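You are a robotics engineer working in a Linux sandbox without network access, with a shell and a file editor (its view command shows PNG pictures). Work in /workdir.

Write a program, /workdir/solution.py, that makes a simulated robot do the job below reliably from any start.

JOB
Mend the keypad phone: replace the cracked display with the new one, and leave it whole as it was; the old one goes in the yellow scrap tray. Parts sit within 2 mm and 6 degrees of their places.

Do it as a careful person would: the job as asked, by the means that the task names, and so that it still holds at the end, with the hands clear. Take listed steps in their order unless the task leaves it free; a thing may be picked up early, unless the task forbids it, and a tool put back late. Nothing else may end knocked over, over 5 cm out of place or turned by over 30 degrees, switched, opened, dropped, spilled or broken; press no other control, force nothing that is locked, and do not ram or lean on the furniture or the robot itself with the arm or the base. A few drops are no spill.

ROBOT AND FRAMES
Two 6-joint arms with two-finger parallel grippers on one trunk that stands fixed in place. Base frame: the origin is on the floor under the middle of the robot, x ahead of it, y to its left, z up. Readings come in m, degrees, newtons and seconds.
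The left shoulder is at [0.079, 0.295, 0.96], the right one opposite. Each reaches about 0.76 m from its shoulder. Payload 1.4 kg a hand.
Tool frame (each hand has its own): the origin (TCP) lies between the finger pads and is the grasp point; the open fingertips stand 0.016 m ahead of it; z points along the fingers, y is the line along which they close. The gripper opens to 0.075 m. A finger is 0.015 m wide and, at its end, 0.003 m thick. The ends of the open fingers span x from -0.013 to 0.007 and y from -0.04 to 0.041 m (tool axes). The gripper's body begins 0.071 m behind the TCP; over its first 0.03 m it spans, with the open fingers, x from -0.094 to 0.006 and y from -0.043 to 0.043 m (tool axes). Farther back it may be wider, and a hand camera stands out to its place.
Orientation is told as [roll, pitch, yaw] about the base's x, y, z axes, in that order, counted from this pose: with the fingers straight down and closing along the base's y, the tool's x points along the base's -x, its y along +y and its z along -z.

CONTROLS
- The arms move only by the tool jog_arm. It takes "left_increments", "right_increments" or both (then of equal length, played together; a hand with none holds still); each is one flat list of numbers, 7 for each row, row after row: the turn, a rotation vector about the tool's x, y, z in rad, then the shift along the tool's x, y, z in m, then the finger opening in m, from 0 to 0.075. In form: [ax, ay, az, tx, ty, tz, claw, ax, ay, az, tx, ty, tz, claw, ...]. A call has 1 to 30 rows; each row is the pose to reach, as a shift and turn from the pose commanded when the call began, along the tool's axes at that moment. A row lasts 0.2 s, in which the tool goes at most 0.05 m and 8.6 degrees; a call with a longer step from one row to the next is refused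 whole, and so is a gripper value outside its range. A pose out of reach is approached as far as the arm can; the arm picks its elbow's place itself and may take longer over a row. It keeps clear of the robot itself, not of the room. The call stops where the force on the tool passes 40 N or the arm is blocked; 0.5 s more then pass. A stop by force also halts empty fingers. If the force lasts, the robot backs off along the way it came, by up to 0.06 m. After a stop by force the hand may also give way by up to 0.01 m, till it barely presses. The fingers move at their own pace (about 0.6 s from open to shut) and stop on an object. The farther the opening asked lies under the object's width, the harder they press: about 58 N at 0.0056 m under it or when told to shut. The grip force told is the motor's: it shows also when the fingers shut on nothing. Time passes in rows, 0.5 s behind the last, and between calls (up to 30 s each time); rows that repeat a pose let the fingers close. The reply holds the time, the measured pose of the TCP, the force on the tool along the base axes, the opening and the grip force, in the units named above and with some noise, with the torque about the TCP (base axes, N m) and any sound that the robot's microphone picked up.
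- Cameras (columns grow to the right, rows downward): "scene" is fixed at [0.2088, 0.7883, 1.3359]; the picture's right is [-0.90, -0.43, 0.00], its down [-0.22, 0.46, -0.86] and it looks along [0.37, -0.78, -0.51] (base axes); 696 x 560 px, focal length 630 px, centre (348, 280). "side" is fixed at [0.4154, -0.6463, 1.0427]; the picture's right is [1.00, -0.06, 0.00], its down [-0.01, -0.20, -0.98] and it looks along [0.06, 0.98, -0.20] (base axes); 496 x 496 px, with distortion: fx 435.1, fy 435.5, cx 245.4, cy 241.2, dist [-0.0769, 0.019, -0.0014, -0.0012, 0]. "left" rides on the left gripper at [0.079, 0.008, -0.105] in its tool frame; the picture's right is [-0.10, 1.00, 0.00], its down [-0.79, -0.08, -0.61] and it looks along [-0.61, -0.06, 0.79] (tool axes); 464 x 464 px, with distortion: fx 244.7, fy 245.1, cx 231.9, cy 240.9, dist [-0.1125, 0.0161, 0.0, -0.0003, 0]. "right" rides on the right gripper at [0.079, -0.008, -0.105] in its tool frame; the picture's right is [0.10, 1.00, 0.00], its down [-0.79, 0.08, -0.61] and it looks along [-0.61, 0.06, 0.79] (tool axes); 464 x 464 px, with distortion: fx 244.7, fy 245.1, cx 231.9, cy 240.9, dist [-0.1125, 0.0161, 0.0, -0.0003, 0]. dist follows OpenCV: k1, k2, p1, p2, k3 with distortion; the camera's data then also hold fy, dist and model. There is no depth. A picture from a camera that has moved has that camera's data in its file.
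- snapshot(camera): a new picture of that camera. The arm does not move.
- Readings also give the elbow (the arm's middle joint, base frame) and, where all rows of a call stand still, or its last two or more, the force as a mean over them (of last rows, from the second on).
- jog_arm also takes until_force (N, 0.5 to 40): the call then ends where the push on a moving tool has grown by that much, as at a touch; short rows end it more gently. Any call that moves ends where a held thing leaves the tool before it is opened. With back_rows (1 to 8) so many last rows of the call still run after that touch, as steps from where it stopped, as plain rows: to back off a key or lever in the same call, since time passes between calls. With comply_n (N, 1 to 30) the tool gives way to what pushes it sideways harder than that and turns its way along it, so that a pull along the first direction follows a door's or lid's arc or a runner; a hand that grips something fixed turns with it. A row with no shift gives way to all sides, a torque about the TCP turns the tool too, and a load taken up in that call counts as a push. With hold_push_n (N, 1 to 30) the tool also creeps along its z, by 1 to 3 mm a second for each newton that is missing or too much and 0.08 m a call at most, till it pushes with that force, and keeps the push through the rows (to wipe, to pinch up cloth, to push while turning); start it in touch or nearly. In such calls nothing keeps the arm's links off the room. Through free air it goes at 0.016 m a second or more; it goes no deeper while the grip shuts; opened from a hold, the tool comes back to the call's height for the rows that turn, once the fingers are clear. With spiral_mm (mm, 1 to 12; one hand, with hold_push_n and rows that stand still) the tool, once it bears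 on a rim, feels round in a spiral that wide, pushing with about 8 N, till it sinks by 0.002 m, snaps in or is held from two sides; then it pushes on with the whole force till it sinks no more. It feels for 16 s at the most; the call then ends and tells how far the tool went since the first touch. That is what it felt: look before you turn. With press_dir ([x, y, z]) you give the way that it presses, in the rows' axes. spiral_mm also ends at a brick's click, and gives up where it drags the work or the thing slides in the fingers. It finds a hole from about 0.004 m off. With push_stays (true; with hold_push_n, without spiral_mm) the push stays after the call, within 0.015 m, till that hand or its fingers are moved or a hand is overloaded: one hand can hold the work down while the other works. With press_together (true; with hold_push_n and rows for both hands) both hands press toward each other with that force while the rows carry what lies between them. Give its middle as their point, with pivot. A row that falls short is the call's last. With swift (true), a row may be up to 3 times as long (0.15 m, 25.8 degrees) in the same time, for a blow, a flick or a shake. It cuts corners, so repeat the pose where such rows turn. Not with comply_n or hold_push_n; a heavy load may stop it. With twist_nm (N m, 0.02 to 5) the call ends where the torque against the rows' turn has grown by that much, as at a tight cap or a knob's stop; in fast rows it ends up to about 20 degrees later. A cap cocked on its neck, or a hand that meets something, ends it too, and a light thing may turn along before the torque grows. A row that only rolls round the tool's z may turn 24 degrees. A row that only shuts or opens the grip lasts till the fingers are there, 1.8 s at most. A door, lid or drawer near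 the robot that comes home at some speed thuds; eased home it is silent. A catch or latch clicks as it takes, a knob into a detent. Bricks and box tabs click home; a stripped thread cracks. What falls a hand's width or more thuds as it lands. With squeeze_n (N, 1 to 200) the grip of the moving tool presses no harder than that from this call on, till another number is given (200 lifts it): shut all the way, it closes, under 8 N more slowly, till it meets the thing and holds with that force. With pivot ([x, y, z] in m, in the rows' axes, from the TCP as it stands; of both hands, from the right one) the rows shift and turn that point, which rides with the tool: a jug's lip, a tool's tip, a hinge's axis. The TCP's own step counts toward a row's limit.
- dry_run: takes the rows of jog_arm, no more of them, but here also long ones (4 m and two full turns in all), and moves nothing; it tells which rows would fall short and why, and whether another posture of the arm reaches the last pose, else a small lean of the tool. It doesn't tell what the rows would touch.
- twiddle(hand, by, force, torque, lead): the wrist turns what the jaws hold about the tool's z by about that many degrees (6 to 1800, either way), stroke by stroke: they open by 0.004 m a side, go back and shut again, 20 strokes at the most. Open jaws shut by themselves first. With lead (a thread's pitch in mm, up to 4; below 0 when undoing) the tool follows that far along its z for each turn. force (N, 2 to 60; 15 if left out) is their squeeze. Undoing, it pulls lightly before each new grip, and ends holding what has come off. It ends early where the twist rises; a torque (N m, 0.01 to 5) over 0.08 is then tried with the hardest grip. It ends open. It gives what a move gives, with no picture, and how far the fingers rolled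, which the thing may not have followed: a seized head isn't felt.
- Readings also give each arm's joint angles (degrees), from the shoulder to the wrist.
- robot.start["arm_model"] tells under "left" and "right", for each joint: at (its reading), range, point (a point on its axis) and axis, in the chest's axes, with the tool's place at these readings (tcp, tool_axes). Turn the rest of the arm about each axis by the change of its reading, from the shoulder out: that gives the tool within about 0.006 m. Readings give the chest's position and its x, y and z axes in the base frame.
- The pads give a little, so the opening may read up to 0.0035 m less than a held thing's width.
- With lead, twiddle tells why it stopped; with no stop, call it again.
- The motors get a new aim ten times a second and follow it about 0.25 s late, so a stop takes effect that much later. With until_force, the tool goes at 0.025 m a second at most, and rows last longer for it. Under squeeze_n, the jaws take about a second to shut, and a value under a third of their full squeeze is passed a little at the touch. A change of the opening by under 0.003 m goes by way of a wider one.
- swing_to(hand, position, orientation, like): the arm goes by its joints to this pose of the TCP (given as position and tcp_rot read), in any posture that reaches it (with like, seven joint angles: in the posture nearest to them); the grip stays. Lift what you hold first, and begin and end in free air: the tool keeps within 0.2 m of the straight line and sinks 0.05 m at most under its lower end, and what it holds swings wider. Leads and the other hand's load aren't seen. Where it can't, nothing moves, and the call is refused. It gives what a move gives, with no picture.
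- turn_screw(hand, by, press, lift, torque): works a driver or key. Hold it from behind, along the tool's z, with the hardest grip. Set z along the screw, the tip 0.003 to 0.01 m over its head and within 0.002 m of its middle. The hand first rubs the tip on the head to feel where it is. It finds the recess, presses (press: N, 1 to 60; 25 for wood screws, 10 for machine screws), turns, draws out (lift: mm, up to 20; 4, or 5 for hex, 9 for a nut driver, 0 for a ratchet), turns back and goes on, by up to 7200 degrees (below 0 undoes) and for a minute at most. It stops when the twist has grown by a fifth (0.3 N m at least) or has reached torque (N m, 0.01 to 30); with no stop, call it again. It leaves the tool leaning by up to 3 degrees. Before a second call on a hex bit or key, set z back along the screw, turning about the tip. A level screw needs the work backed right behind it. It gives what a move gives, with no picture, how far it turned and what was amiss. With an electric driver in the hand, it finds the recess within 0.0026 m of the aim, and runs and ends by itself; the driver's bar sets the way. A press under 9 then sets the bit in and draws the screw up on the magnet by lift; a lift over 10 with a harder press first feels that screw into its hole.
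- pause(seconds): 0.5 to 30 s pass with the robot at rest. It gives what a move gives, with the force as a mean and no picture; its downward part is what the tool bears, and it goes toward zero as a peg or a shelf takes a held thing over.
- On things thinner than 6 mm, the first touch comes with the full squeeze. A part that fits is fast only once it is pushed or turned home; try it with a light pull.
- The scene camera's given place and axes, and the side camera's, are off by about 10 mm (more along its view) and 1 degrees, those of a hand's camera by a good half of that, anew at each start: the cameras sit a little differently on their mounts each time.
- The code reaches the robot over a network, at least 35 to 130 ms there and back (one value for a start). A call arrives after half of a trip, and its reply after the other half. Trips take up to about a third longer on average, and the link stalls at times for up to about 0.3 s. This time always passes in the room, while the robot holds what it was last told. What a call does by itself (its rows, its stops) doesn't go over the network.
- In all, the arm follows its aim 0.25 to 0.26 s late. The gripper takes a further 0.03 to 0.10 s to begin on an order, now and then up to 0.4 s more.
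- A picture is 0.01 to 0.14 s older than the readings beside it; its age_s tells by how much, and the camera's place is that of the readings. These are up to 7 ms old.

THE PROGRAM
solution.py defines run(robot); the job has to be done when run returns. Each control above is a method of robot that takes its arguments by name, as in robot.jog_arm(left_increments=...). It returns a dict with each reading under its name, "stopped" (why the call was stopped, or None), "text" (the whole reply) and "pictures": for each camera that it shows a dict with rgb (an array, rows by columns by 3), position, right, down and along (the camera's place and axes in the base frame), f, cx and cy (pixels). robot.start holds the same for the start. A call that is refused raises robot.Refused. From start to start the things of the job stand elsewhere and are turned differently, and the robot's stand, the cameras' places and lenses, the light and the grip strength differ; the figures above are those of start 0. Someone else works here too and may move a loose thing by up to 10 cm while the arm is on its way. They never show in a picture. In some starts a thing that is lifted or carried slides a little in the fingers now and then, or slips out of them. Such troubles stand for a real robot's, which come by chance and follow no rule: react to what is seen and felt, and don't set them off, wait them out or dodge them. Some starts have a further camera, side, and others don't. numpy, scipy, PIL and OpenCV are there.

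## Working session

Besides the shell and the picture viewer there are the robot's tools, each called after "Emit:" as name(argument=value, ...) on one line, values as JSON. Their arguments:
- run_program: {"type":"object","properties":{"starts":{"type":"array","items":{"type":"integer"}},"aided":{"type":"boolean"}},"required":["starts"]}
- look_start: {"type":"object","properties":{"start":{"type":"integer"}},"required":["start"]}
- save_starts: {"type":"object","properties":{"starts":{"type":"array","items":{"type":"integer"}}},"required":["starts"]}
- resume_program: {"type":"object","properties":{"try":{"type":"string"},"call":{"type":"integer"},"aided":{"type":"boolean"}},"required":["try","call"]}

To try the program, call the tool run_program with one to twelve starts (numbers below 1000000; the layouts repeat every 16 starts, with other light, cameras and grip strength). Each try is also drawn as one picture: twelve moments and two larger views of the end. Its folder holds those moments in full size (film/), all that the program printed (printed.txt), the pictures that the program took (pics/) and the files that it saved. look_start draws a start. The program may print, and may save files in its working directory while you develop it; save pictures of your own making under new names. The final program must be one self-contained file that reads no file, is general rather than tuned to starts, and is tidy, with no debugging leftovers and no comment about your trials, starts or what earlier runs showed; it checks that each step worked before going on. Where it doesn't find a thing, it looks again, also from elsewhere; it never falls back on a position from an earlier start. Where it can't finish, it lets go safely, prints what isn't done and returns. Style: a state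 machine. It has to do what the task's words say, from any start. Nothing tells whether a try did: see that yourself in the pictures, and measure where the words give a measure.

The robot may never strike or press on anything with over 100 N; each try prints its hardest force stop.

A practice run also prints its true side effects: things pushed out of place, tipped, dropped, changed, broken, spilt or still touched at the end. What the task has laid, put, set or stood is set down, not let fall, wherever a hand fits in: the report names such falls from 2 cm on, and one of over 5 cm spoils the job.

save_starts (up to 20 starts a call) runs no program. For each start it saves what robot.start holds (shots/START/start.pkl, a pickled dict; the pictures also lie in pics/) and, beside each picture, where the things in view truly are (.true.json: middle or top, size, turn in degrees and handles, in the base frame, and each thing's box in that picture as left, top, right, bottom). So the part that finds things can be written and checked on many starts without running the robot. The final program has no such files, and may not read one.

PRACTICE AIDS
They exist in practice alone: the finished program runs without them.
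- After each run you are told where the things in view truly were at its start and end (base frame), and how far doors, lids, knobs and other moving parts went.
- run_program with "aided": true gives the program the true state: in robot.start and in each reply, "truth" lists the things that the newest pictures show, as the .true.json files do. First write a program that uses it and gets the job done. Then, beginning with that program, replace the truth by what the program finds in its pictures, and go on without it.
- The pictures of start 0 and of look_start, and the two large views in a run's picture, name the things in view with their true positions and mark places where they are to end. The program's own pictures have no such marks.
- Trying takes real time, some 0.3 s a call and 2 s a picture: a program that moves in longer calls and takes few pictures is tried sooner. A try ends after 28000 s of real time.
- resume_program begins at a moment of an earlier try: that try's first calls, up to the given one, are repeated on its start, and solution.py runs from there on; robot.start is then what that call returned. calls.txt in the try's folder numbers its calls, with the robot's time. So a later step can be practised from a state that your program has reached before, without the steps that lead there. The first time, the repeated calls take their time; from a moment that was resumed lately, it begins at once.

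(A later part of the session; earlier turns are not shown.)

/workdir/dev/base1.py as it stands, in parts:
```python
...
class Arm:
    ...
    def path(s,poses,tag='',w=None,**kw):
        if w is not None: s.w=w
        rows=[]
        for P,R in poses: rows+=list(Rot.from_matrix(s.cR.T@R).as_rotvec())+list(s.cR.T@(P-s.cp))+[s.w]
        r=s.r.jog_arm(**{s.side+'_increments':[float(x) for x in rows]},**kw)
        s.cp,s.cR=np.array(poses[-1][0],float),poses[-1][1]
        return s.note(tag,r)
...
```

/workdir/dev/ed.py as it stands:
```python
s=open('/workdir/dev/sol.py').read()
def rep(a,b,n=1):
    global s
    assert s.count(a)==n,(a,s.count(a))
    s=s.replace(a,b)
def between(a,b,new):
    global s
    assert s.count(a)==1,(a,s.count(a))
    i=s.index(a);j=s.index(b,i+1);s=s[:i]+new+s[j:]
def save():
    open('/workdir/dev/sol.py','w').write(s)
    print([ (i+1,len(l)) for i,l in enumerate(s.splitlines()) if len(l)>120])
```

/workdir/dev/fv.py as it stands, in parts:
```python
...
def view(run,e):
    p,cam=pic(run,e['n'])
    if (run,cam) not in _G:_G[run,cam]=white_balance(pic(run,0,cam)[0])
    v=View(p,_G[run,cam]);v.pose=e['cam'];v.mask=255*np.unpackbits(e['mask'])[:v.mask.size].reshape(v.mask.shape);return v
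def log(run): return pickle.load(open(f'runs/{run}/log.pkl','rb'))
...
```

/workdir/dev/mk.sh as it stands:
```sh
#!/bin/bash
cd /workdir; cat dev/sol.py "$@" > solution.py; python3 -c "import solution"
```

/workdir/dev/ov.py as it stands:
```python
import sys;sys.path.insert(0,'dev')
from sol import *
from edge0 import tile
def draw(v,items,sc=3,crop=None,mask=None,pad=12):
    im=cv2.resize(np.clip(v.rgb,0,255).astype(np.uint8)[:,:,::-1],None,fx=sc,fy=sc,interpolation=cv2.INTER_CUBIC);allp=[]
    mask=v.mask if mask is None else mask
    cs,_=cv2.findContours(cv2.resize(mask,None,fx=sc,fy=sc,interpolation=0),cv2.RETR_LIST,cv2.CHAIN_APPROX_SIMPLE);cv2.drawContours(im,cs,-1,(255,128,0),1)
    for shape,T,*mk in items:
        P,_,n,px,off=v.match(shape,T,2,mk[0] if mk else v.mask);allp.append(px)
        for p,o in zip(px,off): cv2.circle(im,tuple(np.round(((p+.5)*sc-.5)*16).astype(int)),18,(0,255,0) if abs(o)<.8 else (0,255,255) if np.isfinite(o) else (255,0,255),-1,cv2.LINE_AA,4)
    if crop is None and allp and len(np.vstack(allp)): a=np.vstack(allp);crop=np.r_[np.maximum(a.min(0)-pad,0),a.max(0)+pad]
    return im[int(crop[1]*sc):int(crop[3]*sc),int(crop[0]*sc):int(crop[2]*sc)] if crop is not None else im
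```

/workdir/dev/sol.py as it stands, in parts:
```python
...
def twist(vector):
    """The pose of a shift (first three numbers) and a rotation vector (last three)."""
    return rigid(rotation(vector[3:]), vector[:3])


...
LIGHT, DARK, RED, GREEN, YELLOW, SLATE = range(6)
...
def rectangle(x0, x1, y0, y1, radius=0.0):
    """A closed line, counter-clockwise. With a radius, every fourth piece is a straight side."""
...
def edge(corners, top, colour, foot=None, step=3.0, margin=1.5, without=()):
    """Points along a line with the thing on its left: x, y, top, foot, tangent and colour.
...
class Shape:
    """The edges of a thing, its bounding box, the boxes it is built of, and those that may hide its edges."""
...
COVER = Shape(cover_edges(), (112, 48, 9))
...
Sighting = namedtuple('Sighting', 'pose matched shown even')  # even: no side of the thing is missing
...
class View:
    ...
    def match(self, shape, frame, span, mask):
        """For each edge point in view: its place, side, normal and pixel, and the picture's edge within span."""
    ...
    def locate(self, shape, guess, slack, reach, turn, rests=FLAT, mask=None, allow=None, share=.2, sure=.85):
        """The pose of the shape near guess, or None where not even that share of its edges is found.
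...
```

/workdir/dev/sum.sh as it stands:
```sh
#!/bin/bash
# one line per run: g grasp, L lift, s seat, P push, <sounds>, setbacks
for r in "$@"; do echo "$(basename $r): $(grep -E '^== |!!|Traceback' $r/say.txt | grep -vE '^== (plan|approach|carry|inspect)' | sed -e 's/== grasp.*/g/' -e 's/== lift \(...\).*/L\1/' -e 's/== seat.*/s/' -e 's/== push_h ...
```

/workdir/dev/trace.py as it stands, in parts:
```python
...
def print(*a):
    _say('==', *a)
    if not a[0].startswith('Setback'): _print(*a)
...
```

```bash
cd /workdir && cat dev/fv.py | head -40
```

```text
"""overlay logged fits: fv.py RUN call[:NAME] ..."""
import sys,pickle,json,glob;sys.path.insert(0,'dev')
from ov import *
import sol
sol.DISPLAY=Shape(display_edges(),(36,34,4),contrast=.6)
from PIL import Image
np.set_printoptions(precision=1,suppress=True,linewidth=200)
def pic(run,n,cam=None):
    if n==0: f=f'runs/{run}/pics/000_{cam}.png'
    else:
        calls=[int(l.split()[0]) for l in open(f'runs/{run}/calls.txt') if 'snapshot' in l]
        f=sorted((g for g in glob.glob(f'runs/{run}/pics/*.png') if '/000_' not in g),key=lambda g:int(g.split('/')[-1].split('_')[0]))[calls.index(n)]
    p=json.load(open(f[:-4]+'.json'));p['rgb']=np.array(Image.open(f).convert('RGB'));return p,f[:-4].split('_')[-1]
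_G={}
def view(run,e):
    p,cam=pic(run,e['n'])
    if (run,cam) not in _G:_G[run,cam]=white_balance(pic(run,0,cam)[0])
    v=View(p,_G[run,cam]);v.pose=e['cam'];v.mask=255*np.unpackbits(e['mask'])[:v.mask.size].reshape(v.mask.shape);return v
def log(run): return pickle.load(open(f'runs/{run}/log.pkl','rb'))
if __name__=='__main__':
    run=sys.argv[1];L=log(run);ims=[]
    for a in sys.argv[2:]:
        n,*nm=a.split(':');es=[e for e in L if e['kind']=='fit' and e['n']==int(n) and (e['name']==nm[0] if nm else e['name'] in('COVER','FRAME','DISPLAY','OLD_DISPLAY','NEW_DISPLAY','DISPLAY_BACK'))]
        e=es[-1];v=view(run,e);sh=getattr(sol,e['name']);big=sh.radius>40
        im=draw(v,[(sh,e['pose'])],2 if sh.radius>70 else 3 if big else 5,pad=18).copy();cv2.putText(im,f"{n} {e['matched']}/{e['shown']}",(4,18),0,.6,(0,0,255),2);ims.append(im)
    tile(ims,3)
```

```bash
cd /workdir && cat > dev/cw.py <<'EOF'
"""share of matched points per side for logged COVER fits, for variants of the window's wall"""
from fv import *
def variant(d):
    return Shape([edge(rectangle(-55.6, 56.0, -23.95, 23.95, 7.45), 7.8, RED, .3, 4, without=(12,)),
            edge(rectangle(12.65, 43.2, -16.65, 16.65)[::-1], 9, RED, margin=2,without=(1,)),
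            edge([(43.2,16.65),(43.2,-16.65)][::1], 9, RED, 9-d, margin=2),
            edge(rectangle(-43.0, -.5, -16.7, 16.7)[::-1], 9, RED, margin=2, without=(2,))],(112,48,9))
print(rectangle(12.65, 43.2, -16.65, 16.65)[::-1])
E=[]
for run in sorted(glob.glob('runs/03[78]*')):
    run=run[5:]
    E+=[(run,e) for e in log(run) if e['kind']=='fit' and e['name']=='COVER' and e['matched']>.7*e['shown']][:40:2]
V=[(view(r,e),e) for r,e in E];print(len(V))
for nm,sh in [('now',COVER)]:
    R=[]
    for v,e in V:
        pts,sides,_,_,off=v.match(sh,e['pose'],3,v.mask)
        eye=(inv(e['pose'])@v.pose)[:3,3]
        row=[np.degrees(np.arctan2(43-eye[0],eye[2]-9))]
        for sel in(np.abs(pts[:,0]-43.2)<.05,np.abs(pts[:,0]-12.65)<.05,np.abs(pts[:,0]+43)<.05,pts[:,0]>55.9):
            o=off[sel];row+=[np.median(o) if len(o) else np.nan,np.mean(np.abs(o)<.8) if len(o) else np.nan]
        R.append(row)
    R=np.array(R);R[np.isinf(R)]=np.nan;np.set_printoptions(precision=2)
    for a in range(20,70,5):
        s=R[(R[:,0]>=a)&(R[:,0]<a+5)]
        if len(s):print(a,len(s),np.nanmean(s[:,1:],0),np.nanmin(s[:,2::2],0))
EOF
python3 dev/cw.py 2>&1 | grep -v Warn | tail -20
```

```text
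[(12.65, -16.65), (12.65, 16.65), (43.2, 16.65), (43.2, -16.65), (12.65, -16.65)]
209
30 4 [ 0.02  1.    0.    1.   -0.01  1.   -0.1   1.  ] [1. 1. 1. 1.]
35 12 [-0.11  1.    0.15  1.   -0.14  1.   -0.25  1.  ] [1. 1. 1. 1.]
40 37 [-0.16  0.99  0.04  1.   -0.04  0.99 -0.25  1.  ] [0.7 1.  0.9 1. ]
45 66 [-0.16  1.   -0.04  1.    0.07  1.   -0.27  0.98] [0.9 0.9 0.8 0.5]
50 25 [-0.37  0.99 -0.18  1.    0.08  1.   -0.4   0.97] [0.8  1.   1.   0.62]
55 18 [-0.43  0.97 -0.21  1.    0.04  1.   -0.38  1.  ] [0.7 1.  1.  1. ]
60 25 [-0.52  0.9  -0.16  1.    0.    1.   -0.57  0.92] [0.4 1.  1.  0.5]
65 22 [-0.88  0.32 -0.16  1.   -0.03  1.   -0.62  0.9 ] [0. 1. 1. 0.]
```

```bash
cd /workdir && cat > /tmp/e.py <<'EOF'
import sys;sys.path.insert(0,'dev')
from ed import *
between("        hit = np.abs(offsets) < .8\n","    def locate(",'''        near = [np.abs(offsets[sides == k]) < 1.5 for k in range(4)]
        missing = sum(side.size for side in near if side.size > 7 and side.mean() <= .3)
        return Sighting(guess @ twist(change), np.sum(np.abs(offsets) < .8), offsets.size, missing <= .1 * offsets.size)

''')
save()
EOF
python3 /tmp/e.py && dev/mk.sh dev/trace.py && sed -n 70,100p dev/trace.py
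```

```text
[]
def _p(self, *a, **k):
    r = _sp(self, *a, **k)
    if self.grip is not None and r: _say('      hand in part', _six(inv(self.part.pose) @ self.hand.pose), 'grip', _six(self.grip), 'rise', round(self.hand.rise, 1), 'lean', _six(rigid(self.hand.lean, 0))[3:])
    return r
Job.see_part = _p
_sh = Job.see_held
def _h(self, view, part):
    _sh(self, view, part); _say('      held', _six(inv(part.offset)))
Job.see_held = _h
_sl = Job.see_lost
def _lo(self, *a):
    r = _sl(self, *a); p = self.part
    if r: _say('== FOUND', 'BACK' if p.shape is DISPLAY_BACK else '', p.base.name[:6], _six(p.offset).round().astype(int).tolist())
    return r
Job.see_lost = _lo
_ap = Job.approach
def _a(self):
    p = self.part; _say('      hold', p.holds.index(p.hold), [round(self.drawback(h), 1) for h in p.holds], self.hand.side, _six(self.grip), 'stop', self.stopover and (self.stopover[0].name, _six(self.stopover[1])))
    if p.hold is not p.holds[0]: _say('== ALT')
    return _ap(self)
Job.approach = _a
def run(robot):
    try:
        _J.append(Job(robot)); _J[0].run()
    except Exception:
        import traceback; _say(traceback.format_exc()); raise
    finally:
        _pickle.dump(_LOG, open('log.pkl', 'wb'))
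```

Emit:
run_program(starts=[144,160,132,148,149,165,137,153,115,118,119,120])

```text
start 144: the program ran to its end; ended at 413 s after 228 calls; force stops 0; side effects: none; picture: runs/043_start144/film.png
truly, at the start (base frame, m): rubber keypad middle [0.518, 0.2, 0.78], turned -90.0 degrees; new display middle [0.448, -0.02, 0.756], turned -63.0 degrees; red front cover middle [0.54, 0.2, 0.777], turned -90.0 degrees; cracked display middle [0.566, 0.2, 0.777], turned -90.0 degrees; yellow scrap tray top [0.586, -0.029, 0.744], turned -81.0 degrees; green spares mat middle [0.448, -0.02, 0.747], turned -63.0 degrees; yellow scrap tray middle [0.586, -0.029, 0.754], turned -81.0 degrees; green ribbed mat middle [0.548, 0.462, 0.749], turned -89.0 degrees
truly, at the end (base frame, m): rubber keypad middle [0.518, 0.2, 0.78], turned -90.0 degrees; new display middle [0.566, 0.2, 0.777], turned -90.0 degrees; steel display frame middle [0.54, 0.2, 0.777], turned -90.0 degrees; red front cover middle [0.54, 0.2, 0.777], turned -90.0 degrees; cracked display middle [0.576, -0.035, 0.746], turned -62.0 degrees; yellow scrap tray top [0.586, -0.029, 0.744], turned -81.0 degrees; green ribbed mat middle [0.548, 0.462, 0.749], turned -89.0 degrees; green spares mat middle [0.448, -0.02, 0.747], turned -63.0 degrees

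start 160: the program ran to its end; ended at 427 s after 221 calls; force stops 0; side effects: none; picture: runs/043_start160/film.png
truly, at the start (base frame, m): rubber keypad middle [0.518, 0.2, 0.78], turned -90.0 degrees; new display middle [0.448, -0.02, 0.756], turned -63.0 degrees; steel display frame middle [0.54, 0.2, 0.777], turned -90.0 degrees; red front cover middle [0.54, 0.2, 0.777], turned -90.0 degrees; cracked display middle [0.566, 0.2, 0.777], turned -90.0 degrees; yellow scrap tray top [0.586, -0.029, 0.744], turned -81.0 degrees; green spares mat middle [0.448, -0.02, 0.747], turned -63.0 degrees; green ribbed mat middle [0.548, 0.462, 0.749], turned -89.0 degrees; yellow scrap tray middle [0.586, -0.029, 0.754], turned -81.0 degrees
truly, at the end (base frame, m): rubber keypad middle [0.518, 0.2, 0.78], turned -90.0 degrees; new display middle [0.566, 0.2, 0.777], turned -90.0 degrees; steel display frame middle [0.54, 0.2, 0.777], turned -90.0 degrees; red front cover middle [0.54, 0.2, 0.777], turned -90.0 degrees; cracked display middle [0.578, -0.036, 0.746], turned -62.0 degrees; yellow scrap tray top [0.586, -0.029, 0.744], turned -81.0 degrees; green ribbed mat middle [0.548, 0.462, 0.749], turned -89.0 degrees; green spares mat middle [0.448, -0.02, 0.747], turned -63.0 degrees

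start 132: the program ran to its end; ended at 344 s after 202 calls; force stops 0; side effects: none; picture: runs/043_start132/film.png
truly, at the start (base frame, m): rubber keypad middle [0.468, 0.05, 0.78], turned -90.0 degrees; new display middle [0.405, -0.108, 0.756], turned -91.0 degrees; red front cover middle [0.49, 0.05, 0.777], turned -90.0 degrees; cracked display middle [0.516, 0.05, 0.777], turned -90.0 degrees; yellow scrap tray top [0.525, -0.113, 0.744], turned -90.0 degrees; green spares mat middle [0.405, -0.108, 0.747], turned -91.0 degrees; green ribbed mat middle [0.434, 0.28, 0.749], turned -115.0 degrees; yellow scrap tray middle [0.525, -0.113, 0.754], turned -90.0 degrees
truly, at the end (base frame, m): rubber keypad middle [0.468, 0.05, 0.78], turned -90.0 degrees; new display middle [0.516, 0.05, 0.777], turned -90.0 degrees; steel display frame middle [0.49, 0.05, 0.777], turned -90.0 degrees; red front cover middle [0.49, 0.05, 0.777], turned -90.0 degrees; cracked display middle [0.52, -0.109, 0.746], turned -135.0 degrees; yellow scrap tray top [0.523, -0.11, 0.744], turned -90.0 degrees; green ribbed mat middle [0.434, 0.28, 0.749], turned -115.0 degrees; green spares mat middle [0.405, -0.108, 0.747], turned -91.0 degrees; yellow scrap tray middle [0.523, -0.11, 0.754], turned -90.0 degrees

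start 148: the program ran to its end; ended at 303 s after 187 calls; force stops 0; side effects: none; picture: runs/043_start148/film.png
truly, at the start (base frame, m): rubber keypad middle [0.468, 0.05, 0.78], turned -90.0 degrees; new display middle [0.405, -0.108, 0.756], turned -91.0 degrees; steel display frame middle [0.49, 0.05, 0.777], turned -90.0 degrees; red front cover middle [0.49, 0.05, 0.777], turned -90.0 degrees; cracked display middle [0.516, 0.05, 0.777], turned -90.0 degrees; yellow scrap tray top [0.525, -0.113, 0.744], turned -90.0 degrees; green spares mat middle [0.405, -0.108, 0.747], turned -91.0 degrees; green ribbed mat middle [0.434, 0.28, 0.749], turned -115.0 degrees; yellow scrap tray middle [0.525, -0.113, 0.754], turned -90.0 degrees
truly, at the end (base frame, m): rubber keypad middle [0.468, 0.05, 0.78], turned -90.0 degrees; new display middle [0.516, 0.05, 0.777], turned -90.0 degrees; steel display frame middle [0.49, 0.05, 0.777], turned -90.0 degrees; red front cover middle [0.49, 0.05, 0.777], turned -90.0 degrees; cracked display middle [0.518, -0.106, 0.746], turned -135.0 degrees; yellow scrap tray top [0.522, -0.109, 0.744], turned -90.0 degrees; green ribbed mat middle [0.434, 0.28, 0.749], turned -115.0 degrees; green spares mat middle [0.405, -0.108, 0.747], turned -91.0 degrees; yellow scrap tray middle [0.522, -0.109, 0.754], turned -90.0 degrees

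start 149: the program ran to its end; ended at 504 s after 262 calls; force stops 0; side effects: none; picture: runs/043_start149/film.png
truly, at the start (base frame, m): rubber keypad middle [0.468, 0.1, 0.78], turned -90.0 degrees; new display middle [0.391, -0.06, 0.756], turned -81.0 degrees; red front cover middle [0.49, 0.1, 0.777], turned -90.0 degrees; cracked display middle [0.516, 0.1, 0.777], turned -90.0 degrees; yellow scrap tray top [0.594, -0.132, 0.744], turned -73.0 degrees; green spares mat middle [0.391, -0.06, 0.747], turned -81.0 degrees; green ribbed mat middle [0.548, 0.363, 0.749], turned -104.0 degrees; yellow scrap tray middle [0.594, -0.132, 0.754], turned -73.0 degrees
truly, at the end (base frame, m): rubber keypad middle [0.468, 0.1, 0.78], turned -90.0 degrees; new display middle [0.516, 0.1, 0.777], turned -90.0 degrees; steel display frame middle [0.49, 0.1, 0.777], turned -90.0 degrees; red front cover middle [0.49, 0.1, 0.777], turned -90.0 degrees; cracked display middle [0.581, -0.137, 0.746], turned -70.0 degrees; yellow scrap tray top [0.593, -0.132, 0.744], turned -73.0 degrees; green ribbed mat middle [0.548, 0.363, 0.749], turned -104.0 degrees; green spares mat middle [0.391, -0.066, 0.747], turned -80.0 degrees; yellow scrap tray middle [0.593, -0.132, 0.754], turned -73.0 degrees

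start 165: the program ran to its end; ended at 829 s after 497 calls; force stops 0; side effects: none; picture: runs/043_start165/film.png
truly, at the start (base frame, m): rubber keypad middle [0.468, 0.1, 0.78], turned -90.0 degrees; new display middle [0.391, -0.059, 0.756], turned -81.0 degrees; steel display frame middle [0.49, 0.1, 0.777], turned -90.0 degrees; red front cover middle [0.49, 0.1, 0.777], turned -90.0 degrees; cracked display middle [0.516, 0.1, 0.777], turned -90.0 degrees; yellow scrap tray top [0.594, -0.131, 0.744], turned -72.0 degrees; green spares mat middle [0.391, -0.059, 0.747], turned -81.0 degrees; yellow scrap tray middle [0.594, -0.131, 0.754], turned -72.0 degrees; green ribbed mat middle [0.548, 0.363, 0.749], turned -104.0 degrees
truly, at the end (base frame, m): rubber keypad middle [0.468, 0.1, 0.78], turned -90.0 degrees; new display middle [0.516, 0.1, 0.777], turned -90.0 degrees; steel display frame middle [0.49, 0.1, 0.777], turned -90.0 degrees; red front cover middle [0.567, 0.44, 0.755], turned -104.0 degrees; cracked display middle [0.584, -0.136, 0.746], turned -70.0 degrees; yellow scrap tray top [0.593, -0.132, 0.744], turned -73.0 degrees; green ribbed mat middle [0.548, 0.363, 0.749], turned -104.0 degrees; green spares mat middle [0.391, -0.059, 0.747], turned -81.0 degrees; yellow scrap tray middle [0.593, -0.132, 0.754], turned -73.0 degrees
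Not done: the display frame is not put in its place on the phone.
Not done: the cover is not put in its place on the phone.

start 137: the program ran to its end; ended at 493 s after 310 calls; force stops 0; side effects: none; picture: runs/043_start137/film.png
truly, at the start (base frame, m): rubber keypad middle [0.468, 0.15, 0.78], turned -90.0 degrees; new display middle [0.36, 0.006, 0.756], turned -118.0 degrees; steel display frame middle [0.49, 0.15, 0.777], turned -90.0 degrees; red front cover middle [0.49, 0.15, 0.777], turned -90.0 degrees; cracked display middle [0.516, 0.15, 0.777], turned -90.0 degrees; yellow scrap tray top [0.574, -0.079, 0.744], turned -105.0 degrees; green spares mat middle [0.36, 0.006, 0.747], turned -118.0 degrees; green ribbed mat middle [0.429, 0.339, 0.749], turned -75.0 degrees; yellow scrap tray middle [0.574, -0.079, 0.754], turned -105.0 degrees; keypad phone leaflet middle [0.735, 0.256, 0.873], turned -91.0 degrees
truly, at the end (base frame, m): rubber keypad middle [0.468, 0.15, 0.78], turned -90.0 degrees; new display middle [0.516, 0.15, 0.777], turned -90.0 degrees; steel display frame middle [0.49, 0.15, 0.777], turned -90.0 degrees; red front cover middle [0.49, 0.15, 0.777], turned -90.0 degrees; cracked display middle [0.563, -0.078, 0.746], turned -122.0 degrees; yellow scrap tray top [0.569, -0.083, 0.744], turned -103.0 degrees; green ribbed mat middle [0.429, 0.339, 0.749], turned -75.0 degrees; green spares mat middle [0.36, 0.006, 0.747], turned -118.0 degrees; yellow scrap tray middle [0.569, -0.083, 0.754], turned -103.0 degrees

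start 153: the program ran to its end; ended at 509 s after 271 calls; force stops 0; side effects: none; picture: runs/043_start153/film.png
truly, at the start (base frame, m): rubber keypad middle [0.468, 0.15, 0.78], turned -90.0 degrees; new display middle [0.36, 0.006, 0.756], turned -118.0 degrees; red front cover middle [0.49, 0.15, 0.777], turned -90.0 degrees; cracked display middle [0.516, 0.15, 0.777], turned -90.0 degrees; yellow scrap tray top [0.574, -0.079, 0.744], turned -105.0 degrees; green spares mat middle [0.36, 0.006, 0.747], turned -118.0 degrees; green ribbed mat middle [0.429, 0.339, 0.749], turned -75.0 degrees; yellow scrap tray middle [0.574, -0.079, 0.754], turned -105.0 degrees
truly, at the end (base frame, m): rubber keypad middle [0.468, 0.15, 0.78], turned -90.0 degrees; new display middle [0.516, 0.15, 0.777], turned -90.0 degrees; steel display frame middle [0.49, 0.15, 0.777], turned -90.0 degrees; red front cover middle [0.49, 0.15, 0.777], turned -90.0 degrees; cracked display middle [0.567, -0.079, 0.746], turned -122.0 degrees; yellow scrap tray top [0.571, -0.083, 0.744], turned -103.0 degrees; green ribbed mat middle [0.429, 0.339, 0.749], turned -75.0 degrees; green spares mat middle [0.36, 0.006, 0.747], turned -118.0 degrees; yellow scrap tray middle [0.571, -0.083, 0.754], turned -103.0 degrees

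start 115: the program ran to its end; ended at 279 s after 174 calls; force stops 0; side effects: none; picture: runs/043_start115/film.png
truly, at the start (base frame, m): rubber keypad middle [0.418, 0.2, 0.78], turned -90.0 degrees; new display middle [0.35, -0.022, 0.756], turned -69.0 degrees; red front cover middle [0.44, 0.2, 0.777], turned -90.0 degrees; cracked display middle [0.466, 0.2, 0.777], turned -90.0 degrees; yellow scrap tray top [0.492, -0.028, 0.744], turned -109.0 degrees; green spares mat middle [0.35, -0.022, 0.747], turned -69.0 degrees; green ribbed mat middle [0.383, 0.407, 0.749], turned -78.0 degrees; yellow scrap tray middle [0.492, -0.028, 0.754], turned -109.0 degrees
truly, at the end (base frame, m): rubber keypad middle [0.418, 0.2, 0.78], turned -90.0 degrees; new display middle [0.466, 0.2, 0.777], turned -90.0 degrees; steel display frame middle [0.44, 0.2, 0.777], turned -90.0 degrees; red front cover middle [0.44, 0.2, 0.777], turned -90.0 degrees; cracked display middle [0.484, -0.02, 0.746], turned -130.0 degrees; yellow scrap tray top [0.492, -0.027, 0.744], turned -109.0 degrees; green ribbed mat middle [0.383, 0.407, 0.749], turned -78.0 degrees; green spares mat middle [0.35, -0.022, 0.747], turned -69.0 degrees; yellow scrap tray middle [0.492, -0.027, 0.754], turned -109.0 degrees

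start 118: the program ran to its end; ended at 258 s after 159 calls; force stops 0; side effects: none; picture: runs/043_start118/film.png
truly, at the start (base frame, m): rubber keypad middle [0.418, 0.2, 0.78], turned -90.0 degrees; new display middle [0.379, 0.06, 0.756], turned -56.0 degrees; steel display frame middle [0.44, 0.2, 0.777], turned -90.0 degrees; red front cover middle [0.44, 0.2, 0.777], turned -90.0 degrees; cracked display middle [0.466, 0.2, 0.777], turned -90.0 degrees; yellow scrap tray top [0.522, 0.075, 0.744], turned -92.0 degrees; green spares mat middle [0.379, 0.06, 0.747], turned -56.0 degrees; green ribbed mat middle [0.408, 0.418, 0.749], turned -67.0 degrees; yellow scrap tray middle [0.522, 0.075, 0.754], turned -92.0 degrees
truly, at the end (base frame, m): rubber keypad middle [0.418, 0.2, 0.78], turned -90.0 degrees; new display middle [0.466, 0.2, 0.777], turned -90.0 degrees; steel display frame middle [0.44, 0.2, 0.777], turned -90.0 degrees; red front cover middle [0.44, 0.2, 0.777], turned -90.0 degrees; cracked display middle [0.511, 0.082, 0.746], turned -117.0 degrees; yellow scrap tray top [0.522, 0.075, 0.744], turned -92.0 degrees; green ribbed mat middle [0.408, 0.418, 0.749], turned -67.0 degrees; green spares mat middle [0.379, 0.06, 0.747], turned -56.0 degrees; yellow scrap tray middle [0.522, 0.075, 0.754], turned -92.0 degrees

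start 119: the program ran to its end; ended at 261 s after 162 calls; force stops 0; side effects: none; picture: runs/043_start119/film.png
truly, at the start (base frame, m): rubber keypad middle [0.418, 0.15, 0.78], turned -90.0 degrees; new display middle [0.377, -0.047, 0.756], turned -90.0 degrees; red front cover middle [0.44, 0.15, 0.777], turned -90.0 degrees; cracked display middle [0.466, 0.15, 0.777], turned -90.0 degrees; yellow scrap tray top [0.521, -0.023, 0.744], turned -80.0 degrees; green ribbed mat middle [0.375, 0.364, 0.749], turned -77.0 degrees; green spares mat middle [0.377, -0.047, 0.747], turned -90.0 degrees; yellow scrap tray middle [0.521, -0.023, 0.754], turned -80.0 degrees
truly, at the end (base frame, m): rubber keypad middle [0.418, 0.15, 0.78], turned -89.0 degrees; new display middle [0.466, 0.15, 0.777], turned -90.0 degrees; steel display frame middle [0.44, 0.15, 0.777], turned -90.0 degrees; red front cover middle [0.44, 0.15, 0.777], turned -90.0 degrees; cracked display middle [0.513, -0.017, 0.746], turned -124.0 degrees; yellow scrap tray top [0.521, -0.023, 0.744], turned -80.0 degrees; green ribbed mat middle [0.375, 0.364, 0.749], turned -77.0 degrees; green spares mat middle [0.377, -0.047, 0.747], turned -90.0 degrees; yellow scrap tray middle [0.521, -0.023, 0.754], turned -80.0 degrees

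start 120: the program ran to its end; ended at 377 s after 218 calls; force stops 0; side effects: none; picture: runs/043_start120/film.png
truly, at the start (base frame, m): rubber keypad middle [0.368, 0.2, 0.78], turned -90.0 degrees; new display middle [0.319, 0.058, 0.756], turned -64.0 degrees; steel display frame middle [0.39, 0.2, 0.777], turned -90.0 degrees; red front cover middle [0.39, 0.2, 0.777], turned -90.0 degrees; cracked display middle [0.416, 0.2, 0.777], turned -90.0 degrees; yellow scrap tray top [0.497, -0.021, 0.744], turned -97.0 degrees; green spares mat middle [0.319, 0.058, 0.747], turned -64.0 degrees; green ribbed mat middle [0.453, 0.46, 0.749], turned -104.0 degrees; yellow scrap tray middle [0.497, -0.021, 0.754], turned -97.0 degrees; keypad phone leaflet middle [0.695, 0.285, 0.873], turned -92.0 degrees
truly, at the end (base frame, m): rubber keypad middle [0.368, 0.2, 0.78], turned -90.0 degrees; new display middle [0.416, 0.2, 0.777], turned -90.0 degrees; steel display frame middle [0.39, 0.2, 0.777], turned -90.0 degrees; red front cover middle [0.39, 0.2, 0.777], turned -90.0 degrees; cracked display middle [0.49, -0.013, 0.746], turned -128.0 degrees; yellow scrap tray top [0.497, -0.021, 0.744], turned -97.0 degrees; green ribbed mat middle [0.453, 0.46, 0.749], turned -104.0 degrees; green spares mat middle [0.319, 0.058, 0.747], turned -64.0 degrees; yellow scrap tray middle [0.497, -0.021, 0.754], turned -97.0 degrees; keypad phone leaflet middle [0.695, 0.285, 0.873], turned -92.0 degrees
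```

```bash
cd /workdir && dev/sum.sh runs/043* | cut -c1-700
```

```text
043_start115:  g Lcov <pop> d | g g Ldis <pop> d | g Lcra <pop> d | g Lnew s P <snap> | g Ldis s P <snap> | g Lcov s P <snap> | END 
043_start118:  g Lcov <pop> d | g Ldis <pop> d | g <pop> Lcra d | g Lnew s P <snap> | g Ldis s P <snap> | g Lcov s P <snap> | END 
043_start119:  g Lcov <pop> d | g Ldis <pop> d | g <pop> Lcra d | g Lnew s P <snap> | g Ldis s P <snap> | g Lcov s P <snap> | END 
043_start120:  g Lcov <pop> d | g g g Ldis <pop> d | g <pop> Lcra d | g Lnew s P <snap> <pop> g Lnew s P <snap> | g Ldis s P <snap> | g Lcov s P <snap> | END 
043_start132:  SEARCH {FOUND  phone [-4, 2, 34, -2, -2, 1]} g Lcov <pop> d | g Ldis <pop> d | g <pop> Lcra d | g Lnew s P <snap> | g Ldis s P <snap> | g Lcov s P g Lcov s P <snap> | END 
043_start137:  g Lcov <pop> d | g g Ldis <pop> d | g Lcra <pop> d g Lcra d | g Lnew s P <snap> <pop> g <snap> Lnew <pop> s P g Lnew s P <snap> | g Ldis s P <snap> <pop> g <snap> g Ldis <pop> s P {the display frame catches on its way down.} s P <snap> | g Lcov s P <snap> | END 
043_start144:  g Lcov <pop> d | g g g Ldis <pop> d | g Lcra <pop> d g Lcra d | g Lnew s P <snap> | g Ldis s P <snap> | g Lcov s P <snap> | END 
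043_start148:  g Lcov <pop> d | g <pop> Ldis d | g <pop> Lcra d | g g Lnew s P <snap> | g Ldis s P <snap> | g Lcov s P <snap> | END 
043_start149:  g Lcov <pop> d | g Ldis <pop> d | g Lcra <pop> d g Lcra d | g g {ALT} g Lnew d g Lnew s P <snap> | g Ldis s P <snap> | g Lcov s P <snap> | END 
043_start153:  g Lcov <pop> d | g g g g g Ldis <pop> d | g <pop> g Lcra d g Lcra d SEARCH {FOUND  scrap  [-7, 4, 5, 0, -2, -20]} | g Lnew s P <snap> | g Ldis s P <snap> | g Lcov s P <snap> | END 
043_start160:  g Lcov <pop> d | g Ldis <pop> d | g <pop> Lcra d {the place for the cracked display is out of reach.} {divert cracked display} d g SEARCH {FOUND  spares [-5, 73, -2, -1, -1, -87]} g Lcra d | g Lnew s P <snap> | g Ldis s P <snap> | g Lcov s P <snap> | END 
043_start165:  g Lcov <pop> d | g Ldis <pop> d | g Lcra <pop> {divert cracked display} d g Lcra d | g Lnew s P <snap> | g Ldis s P <snap> <pop> <pop> g <snap> Ldis <pop> s P <snap> g Ldis <pop> s P <snap> g Ldis <pop> s P <snap> g g Ldis <pop> s P <snap> g Ldis <pop> s P <snap> g g g g Ldis <pop> s P <snap> g Ldis <pop> s P <snap> g Ldis <pop> s P <snap> g Ldis <pop> s P <snap> END {Not done: the display frame is not put in its place on the phone.} {Not done: the cover is not put in its place on the phone.} 
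```

```bash
cd /workdir && n=$(grep -n "== seat display frame" runs/043_start165/say.txt | head -1 | cut -d: -f1); sed -n "$((n-22)),$((n+62))p" runs/043_start165/say.txt | grep -v "swing\|VICE reach 8 OK\|MAT reach 8 OK" | sed -e 's/grip \[.*rise/rise/' -e 's/  */ /g' -e 's/\[ /[/g' -e 's/ \]/]/g' | cut -c1-150
```

```text
147 l grasp.creep t 318.5 [562.9 365.9 22.7 -0.6 -11.4 -17.3] err [-1.3 -0.5 -4.5] lag [0.7 0.2 1.7] F [-0.4, -0.4, 1.4] w 52.8 el 59
 148 FRAME reach 6 OK 182/182 x1 d [0.7 -0.3 0. 0.3 -0. -0.] 0.0
 hand in part [16.2 -0.2 11.3 -0.6 -11.7 0.] rise -4.7 lean [0.2 2.1 0.]
149 l grasp.creep t 320.8 [563.5 366.5 15.8 -0.4 -11.5 -17.3] err [-1.1 0.6 -0.9] lag [1.4 1.2 5.6] F [4.2, 1.7, 0.0] w 52.8 el 60
 150 FRAME reach 6 OK 182/182 x1 d [-0.1 0. 0. -0. -0.1 0.2] 0.1
 hand in part [16.3 0.7 4.8 -0.3 -11.7 -0.] rise -4.4 lean [0.2 2.3 0.]
151 l grasp.nudge t 322.1 [564.4 365.9 15.8 -0.2 -11.5 -17.4] lag [2.4 0.5 5.9] F [-1.4, 1.1, 0.1] w 52.8 el 60
152 l relax.press t 323.6 [564.1 366.2 14.5 -0.2 -11.5 -17.4] lag [-1.7 0.1 -3.2] F [-5.1, -0.3, 0.0] w 52.8 el 60
153 l grasp.grip t 325.0 [563.6 365.7 15.9 -0.3 -11.3 -17.4] lag [-2.2 -0.4 -1.8] F [-7.0, 0.0, 0.5] w 39.4 el 60
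 154 FRAME reach 6 OK 158/160 x1 d [-0.7 0.3 2.4 0.8 0.2 0.9] 0.0
 hand in part [17.3 0.1 2.4 -1.1 -11.9 -0.7] rise -4.5 lean [0.2 2.1 0.]
== lift display frame
155 l lift.move t 327.7 [560.4 365.6 35.6 -0.5 -10.9 -17.3] err [-2.5 -1.3 -4.3] lag [-4.7 -0.8 -10.9] F [0.7, 0.2, -1.4] w 39.4 el 58
== carry display frame
156 l travel.move t 328.7 [557.9 365.5 44.7 -0.8 -10.3 -17.2] err [-2.3 -0.9 -3.3] lag [-4.2 -0.3 -9.9] F [-1.4, -0.4, -0.9] w 39.4 el 57
157 l carry.travel t 332.0 [505. 98.4 63.3 -0.9 -11.8 -4.3] err [-2.1 -1. 0.3] lag [-0.5 -0.4 3.7] F [-3.4, 2.1, -0.5] w 39.4 el 67
 158 FRAME reach 15 OK 129/159 x9 d [0.2 -0. 0.1 0.2 -0.6 -0.1] 0.7
 held [17.2 0.2 2.1 -1.3 -11.3 -0.6]
 158 VICE reach 35 OK 116/116 x1 d [-1.8 -0.5 -3.2 0.7 1.1 -0.1] 0.1
== seat display frame
159 l seat.creep t 337.0 [508.3 96.3 43.6 -1.6 -11.8 -4.1] err [2. -1.5 0.5] lag [0.1 -0.9 3.8] F [-0.9, 0.0, 0.2] w 39.4 el 65
 160 FRAME reach 15 OK 151/160 x1 d [-0.1 0.1 -0.2 0.2 0.6 0.1] 0.1
 held [17.3 0.1 2.5 -1.5 -12. -0.6]
 seat error [0.6 -2.5 6.1 -0.1 0.2 -0.2]
161 l seat.move t 338.7 [505.1 97.5 54.2 -1.5 -11.1 -4.2] err [-2.6 1.2 -5.3] lag [-4.2 2.1 -11.7] F [-1.7, 1.1, -1.2] w 39.4 el 64
162 l seat.creep t 341.0 [507.2 98.4 44.1 -1.7 -12. -4.1] err [0.4 -1.4 0.6] lag [0.9 -1.7 3.2] F [1.7, -0.7, 1.9] w 39.4 el 67
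 163 FRAME reach 15 OK 150/160 x1 d [-0. 0. 0. 0. 0. -0.] 0.0
 held [17.3 0.1 2.5 -1.6 -12. -0.6]
 seat error [-0.8 -1.3 6.4 -0.1 0.1 -0.3]
164 l seat.move t 342.6 [504.3 98.9 54.6 -1.5 -11.3 -4.2] err [-2.3 0.6 -4.8] lag [-3.9 1.5 -11.2] F [0.3, 1.1, -2.2] w 39.4 el 66
165 l seat.creep t 344.9 [506.4 100.4 42.5 -1.5 -11.9 -4.] err [-1.1 -0.6 -1.] lag [0.8 -1.4 5.4] F [-2.4, 1.7, 1.0] w 39.4 el 67
 166 FRAME reach 15 OK 159/160 x1 d [-0. -0. -0.1 -0. 0.1 -0.] 0.1
 held [17.3 0.1 2.6 -1.6 -12.1 -0.5]
 seat error [-1.4 0.5 5.3 0.3 0.1 -0.2]
167 l seat.move t 346.8 [504.5 100.9 55.1 -1. -11.5 -4.2] err [-2. 0.5 -4.5] lag [-3.6 1.3 -10.9] F [1.5, -0.9, -2.5] w 39.4 el 66
168 l seat.creep t 349.3 [508.5 100.2 42.7 -1.6 -12.1 -3.9] err [0.1 -0.8 -0.9] lag [2. -1.6 5.5] F [-3.0, 1.6, 1.8] w 39.4 el 67
 169 FRAME reach 15 OK 158/160 x1 d [-0.1 0. 0. 0. 0.1 -0.] 0.0
 held [17.4 0.1 2.6 -1.6 -12.3 -0.5]
 seat error [0.5 0.4 4.7 -0.2 0.3 -0.1]
== push_home display frame
 seat error [0.5 0.4 4.7 -0.2 0.3 -0.1]
170 l push_home.press t 353.4 [506.9 99.5 37.3 -1.7 -11.5 -4.] lag [13.1 -7.4 16.2] F [1.1, 0.4, 5.2] w 39.4 el 67
 seat error [-0.4 -0.1 -0.2 -0.1 0.7 -0.1]
171 l push_home.press t 356.8 [506.5 99.7 36.3 -1.6 -11.5 -4.] lag [20.9 -10.4 30.] F [1.0, 0.1, 9.2] w 39.4 el 67
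 seat error [-0.8 -0. -1.2 -0. 0.7 -0.1]
 !! 172 jog_arm ['heard: snap'] None
172 l push_home.press t 360.0 [506.1 99.3 35.4 -1.4 -11.4 -4.1] lag [28.4 -14.6 39.8] F [-1.3, 0.8, 12.1] w 39.4 el 67
 !! 173 jog_arm ['heard: pop'] None
173 l push_home.press t 362.1 [506.4 98.5 36.4 -1.4 -11.6 -4.2] lag [14.2 -7.7 21.9] F [-3.8, 1.3, 5.8] w 39.4 el 67
 174 FRAME reach 15 OK 158/160 x1 d [0.5 -0.1 -0.4 -0.2 -0.9 -0.] 0.1
 held [16.9 0.2 2.8 -1.4 -11.3 -0.5]
 seat error [0.2 0. -0.3 -0.1 -0.5 -0.1]
 !! 175 jog_arm ['heard: pop'] None
175 l back_off.grip t 363.6 [507.1 95.9 38.4 -2.3 -12. -3.9] lag [15. -10.3 22.7] F [0.1, -0.9, 5.1] w 53.0 el 67
177 l back_off.grip t 365.6 [508.1 93.7 39.6 -2.7 -12.3 -3.8] lag [0.9 -2.2 1.1] F [1.3, -0.8, 0.5] w 66.9 el 67
178 l back_off.move t 367.2 [504.9 99.3 60.6 -1.3 -11.3 -4.1] err [-1.4 -0. -2.4] lag [-4. -1.6 -8.8] F [-0.3, -0.4, -2.0] w 66.9 el 64
== inspect display frame
 179 VICE reach 35 OK 148/148 x1 d [1.6 0.9 1.9 -0.1 -0.2 0.1] 0.1
 179 FRAME reach 20 OK 182/182 x1 d [-0.1 -0. 0.1 -0.3 0.2 -0.] 0.0
 hand in part [14.1 -1. 23.7 -0.7 -10.8 -0.8] rise -1.7 lean [0.1 1. 0.]
== plan display frame
 hold 0 [0.0, np.float64(4.4)] left [18. 0. 3.6 0. -8. 0.] stop None
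== approach display frame
181 l approach.travel t 370.7 [507.8 99.6 71. -0.4 -8. -3.1] err [-0.9 -0.4 -0.] lag [0. -1.9 3.4] F [-4.6, 1.7, 0.1] w 52.8 el 53
 182 VICE reach 35 OK 134/135 x1 d [-0.5 -0.3 -0.8 -0.1 0.1 0.1] 0.1
 182 FRAME reach 25 OK 180/182 x1 d [0. 0. -0.2 -0.4 0.2 -0.1] 0.1
 hand in part [17.2 -0.7 37.4 0.4 -7.9 0.2] rise -0.8 lean [0.2 0.9 0.]
== grasp display frame
183 l grasp.creep t 374.6 [508.9 99.3 51.4 -0.9 -8.1 -3.4] err [0.6 -0.7 1.1] lag [2.3 -1.4 7.5] F [-3.5, 2.1, 1.8] w 52.8 el 56
 184 FRAME reach 6 OK 181/182 x1 d [0. -0. 0. 0.2 -0.1 0.1] 0.1
 hand in part [18.6 0.1 16.9 -0.1 -7.9 0.] rise -0.7 lean [0.3 1. 0.]
185 l grasp.creep t 377.3 [507.9 99. 40.4 -0.7 -8.2 -3.3] err [0.2 -0.3 0.5] lag [2. -1.1 7.] F [0.8, 0.3, 0.9] w 52.8 el 58
 186 FRAME reach 6 OK 179/182 x1 d [-0.1 -0. 0.1 0.2 -0.1 -0.] 0.1
```

```bash
cd /workdir && cat runs/0[2-4]*/say.txt | grep -o "'heard[^']*'" | sort | uniq -c | sort -rn | head -20; sed -n '/== plan display frame/,/== lift display/p' runs/043_start153/say.txt | head -130 | grep "grasp\|relax\|hand in part\|FAIL" | sed -e 's/grip \[.*rise/rise/' -e 's/  */ /g' -e 's/\[ /[/g' -e 's/ \]/]/g' -e 's/ lean.*//' -e 's/ t [0-9.]* / /'| cut -c1-130 | head -60
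```

```text
    432 'heard: pop'
    346 'heard: snap'
      2 'heard: snap, snap'
 hand in part [17. 1. 39.6 -0.4 -6.6 0.2] rise 2.9
== grasp display frame
34 l grasp.creep [507.1 153.1 51.2 -0.1 -7.9 -1.4] err [0.4 0.7 0.5] lag [2.3 0.1 6.7] F [4.6, -1.0, 1.4] w 52.6 el 62
 hand in part [16.8 0.6 16.4 0. -8.6 0.5] rise 3.4
36 l grasp.creep [509.8 152. 40.7 -0.1 -8.5 -1.8] err [1.8 0.1 0.5] lag [0.1 0.6 4.] F [-7.5, 3.1, 0.5] w 52.6 el 62
 hand in part [19.6 -1.1 5.5 0.2 -8.6 -0.] rise 3.3
38 l grasp.nudge [510.1 152. 40.7 0.2 -8.6 -1.8] lag [0.3 0.7 5.4] F [-4.2, 2.1, -0.1] w 52.6 el 62
39 l grasp.nudge [510.6 152. 40.6 0.2 -8.6 -1.8] lag [0.8 0.7 6.6] F [-2.2, 1.4, 1.4] w 52.6 el 62
40 l grasp.nudge [509.9 152. 38.2 0.2 -8.4 -1.8] lag [0.2 0.7 5.5] F [-3.5, 0.7, 1.2] w 52.6 el 62
41 l relax.press [509.2 152.2 39.2 0.3 -8.2 -1.8] lag [-1.5 0.4 -0.6] F [-4.0, 0.8, -0.6] w 52.6 el 62
42 l grasp.grip [510.2 153. 38.9 0.4 -8.6 -1.8] lag [-0.5 1.3 -0.9] F [3.9, -0.4, 1.4] w 43.7 el 62
 hand in part [16. -0.3 31.8 0. -6.7 -0.4] rise 2.0
== grasp display frame
50 l grasp.creep [509.2 154.3 51.3 -0. -8.2 -1.3] err [1.1 -0.3 0.6] lag [1.6 -0.5 3.2] F [1.4, 0.5, 0.5] w 53.2 el 62
 hand in part [18.9 0.7 16.8 -0.4 -8.3 0.2] rise 2.8
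52 l grasp.creep [506.9 154.7 38.4 -0. -7.7 -1.4] err [-1. 0.9 -1.7] lag [1.1 0.3 4.5] F [-4.7, 1.8, 0.4] w 53.2 el 63
 hand in part [16.5 1.7 3.7 -0. -8.6 0.2] rise 3.1
54 l relax.press [507.5 155. 39.4 -0.1 -8.7 -1.4] lag [0.1 0.7 -0.9] F [3.6, -0.4, 0.1] w 53.2 el 63
55 l grasp.grip [507.6 154.7 39.3 -0.2 -8.7 -1.3] lag [0.2 0.4 -1.] F [-0.8, 0.0, -0.4] w 41.4 el 63
 hand in part [17.6 1.4 35.9 0. -7. 0.1] rise 3.3
== grasp display frame
63 l grasp.creep [506.7 152.2 50.7 -0.1 -8. -1.8] err [-0.4 0.2 0.1] lag [1.6 -0.4 6.3] F [-2.9, 1.2, 0.9] w 52.5 el 62
 hand in part [17.1 0.3 15.4 -0.4 -8.2 -0.1] rise 3.1
65 l grasp.creep [509. 152. 41.4 -0.1 -8.4 -1.5] err [1.4 0.1 1.3] lag [-0.3 0.6 4.8] F [-3.7, 2.0, 0.3] w 52.5 el 62
 hand in part [18.9 -0.1 6.4 0.1 -8.7 0.5] rise 3.0
67 l grasp.nudge [510.4 151.5 40.7 0. -8.9 -1.5] lag [1.1 0.1 6.] F [-2.1, 0.8, 0.9] w 52.5 el 62
68 l grasp.nudge [509.4 151.5 37.9 0.1 -8.6 -1.6] lag [0.1 0.1 4.6] F [-5.7, 2.3, 1.0] w 52.5 el 62
69 l relax.press [509.2 151.5 38.6 0. -8.5 -1.6] lag [-1. 0.4 -0.9] F [-1.5, 0.5, -0.5] w 52.5 el 62
70 l grasp.grip [508.7 152.7 38.8 0.2 -8.5 -1.5] lag [-1.5 1.5 -0.7] F [2.7, -0.7, 0.0] w 43.6 el 62
 hand in part [16.4 -1.1 34.1 -0.1 -7.4 -0.7] rise 3.3
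== grasp display frame
78 l grasp.creep [507.9 151.4 49.7 -0.1 -8. -1.7] err [0. -0.7 -0.9] lag [1.8 -1.3 5.3] F [-4.1, 1.2, 1.3] w 53.4 el 61
 hand in part [17.9 -1.9 14.6 0.4 -8.1 -0.2] rise 3.2
80 l grasp.creep [508.8 152.6 41.1 0.2 -8.4 -1.8] err [0.9 -0.7 1.] lag [2.9 -1.4 7.2] F [-0.3, -0.1, 0.8] w 53.4 el 62
 hand in part [18.1 -1.7 5.9 0.2 -8.8 -0.3] rise 3.2
82 l grasp.nudge [508.9 152.5 39.7 0.2 -8.8 -1.8] lag [3. -1.5 7.2] F [-1.0, 0.3, 2.5] w 53.4 el 62
83 l grasp.nudge [508.8 152.5 38.8 0.2 -8.8 -1.8] lag [2.9 -1.5 7.] F [-0.9, -0.1, 0.7] w 53.4 el 62
84 l relax.press [507.4 152.5 38.4 0.3 -8.5 -1.9] lag [-2.2 0.3 -2.] F [-0.7, 0.2, -1.2] w 53.4 el 63
85 l grasp.grip [507.4 153.4 38.1 0.5 -8.5 -1.9] lag [-2.2 1.2 -2.3] F [-2.7, -0.3, -0.2] w 43.7 el 63
 hand in part [17.4 0.5 35.8 -0.4 -7.2 -0.1] rise 3.0
== grasp display frame
93 l grasp.creep [508.6 154. 52.3 -0.1 -8.1 -1.4] err [0.1 0.2 1.6] lag [2. -0.4 7.8] F [-0.7, 0.8, 0.9] w 53.1 el 61
 hand in part [18.6 1.4 17.8 -0.1 -8.4 0.4] rise 3.7
95 l grasp.creep [509.3 152.4 41.9 -0.1 -8.6 -1.8] err [1.5 -0.1 1.7] lag [2.6 -0.5 7.3] F [0.0, 0.0, 0.5] w 53.1 el 62
 hand in part [19.4 -0.3 5.5 0.1 -8.1 -0.3] rise 2.8
97 l grasp.nudge [509.6 152.5 40.1 0.2 -8.1 -1.8] lag [2.9 -0.4 7.7] F [0.2, 0.1, 1.2] w 53.1 el 62
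98 l grasp.nudge [509.6 152.4 39.1 0.2 -8.1 -1.8] lag [2.9 -0.5 7.7] F [0.1, 0.3, 1.7] w 53.1 el 62
99 l relax.press [510.9 152.2 39.5 0.2 -8.3 -1.8] lag [0.5 0.1 -1.2] F [5.6, -1.9, -0.5] w 53.1 el 62
100 l grasp.grip [510.9 152.6 39.3 0.2 -8.3 -1.7] lag [0.5 0.5 -1.4] F [1.2, -0.5, 0.2] w 39.3 el 62
 hand in part [20.6 0.1 4.8 -0.3 -8.8 0.] rise 3.1
```

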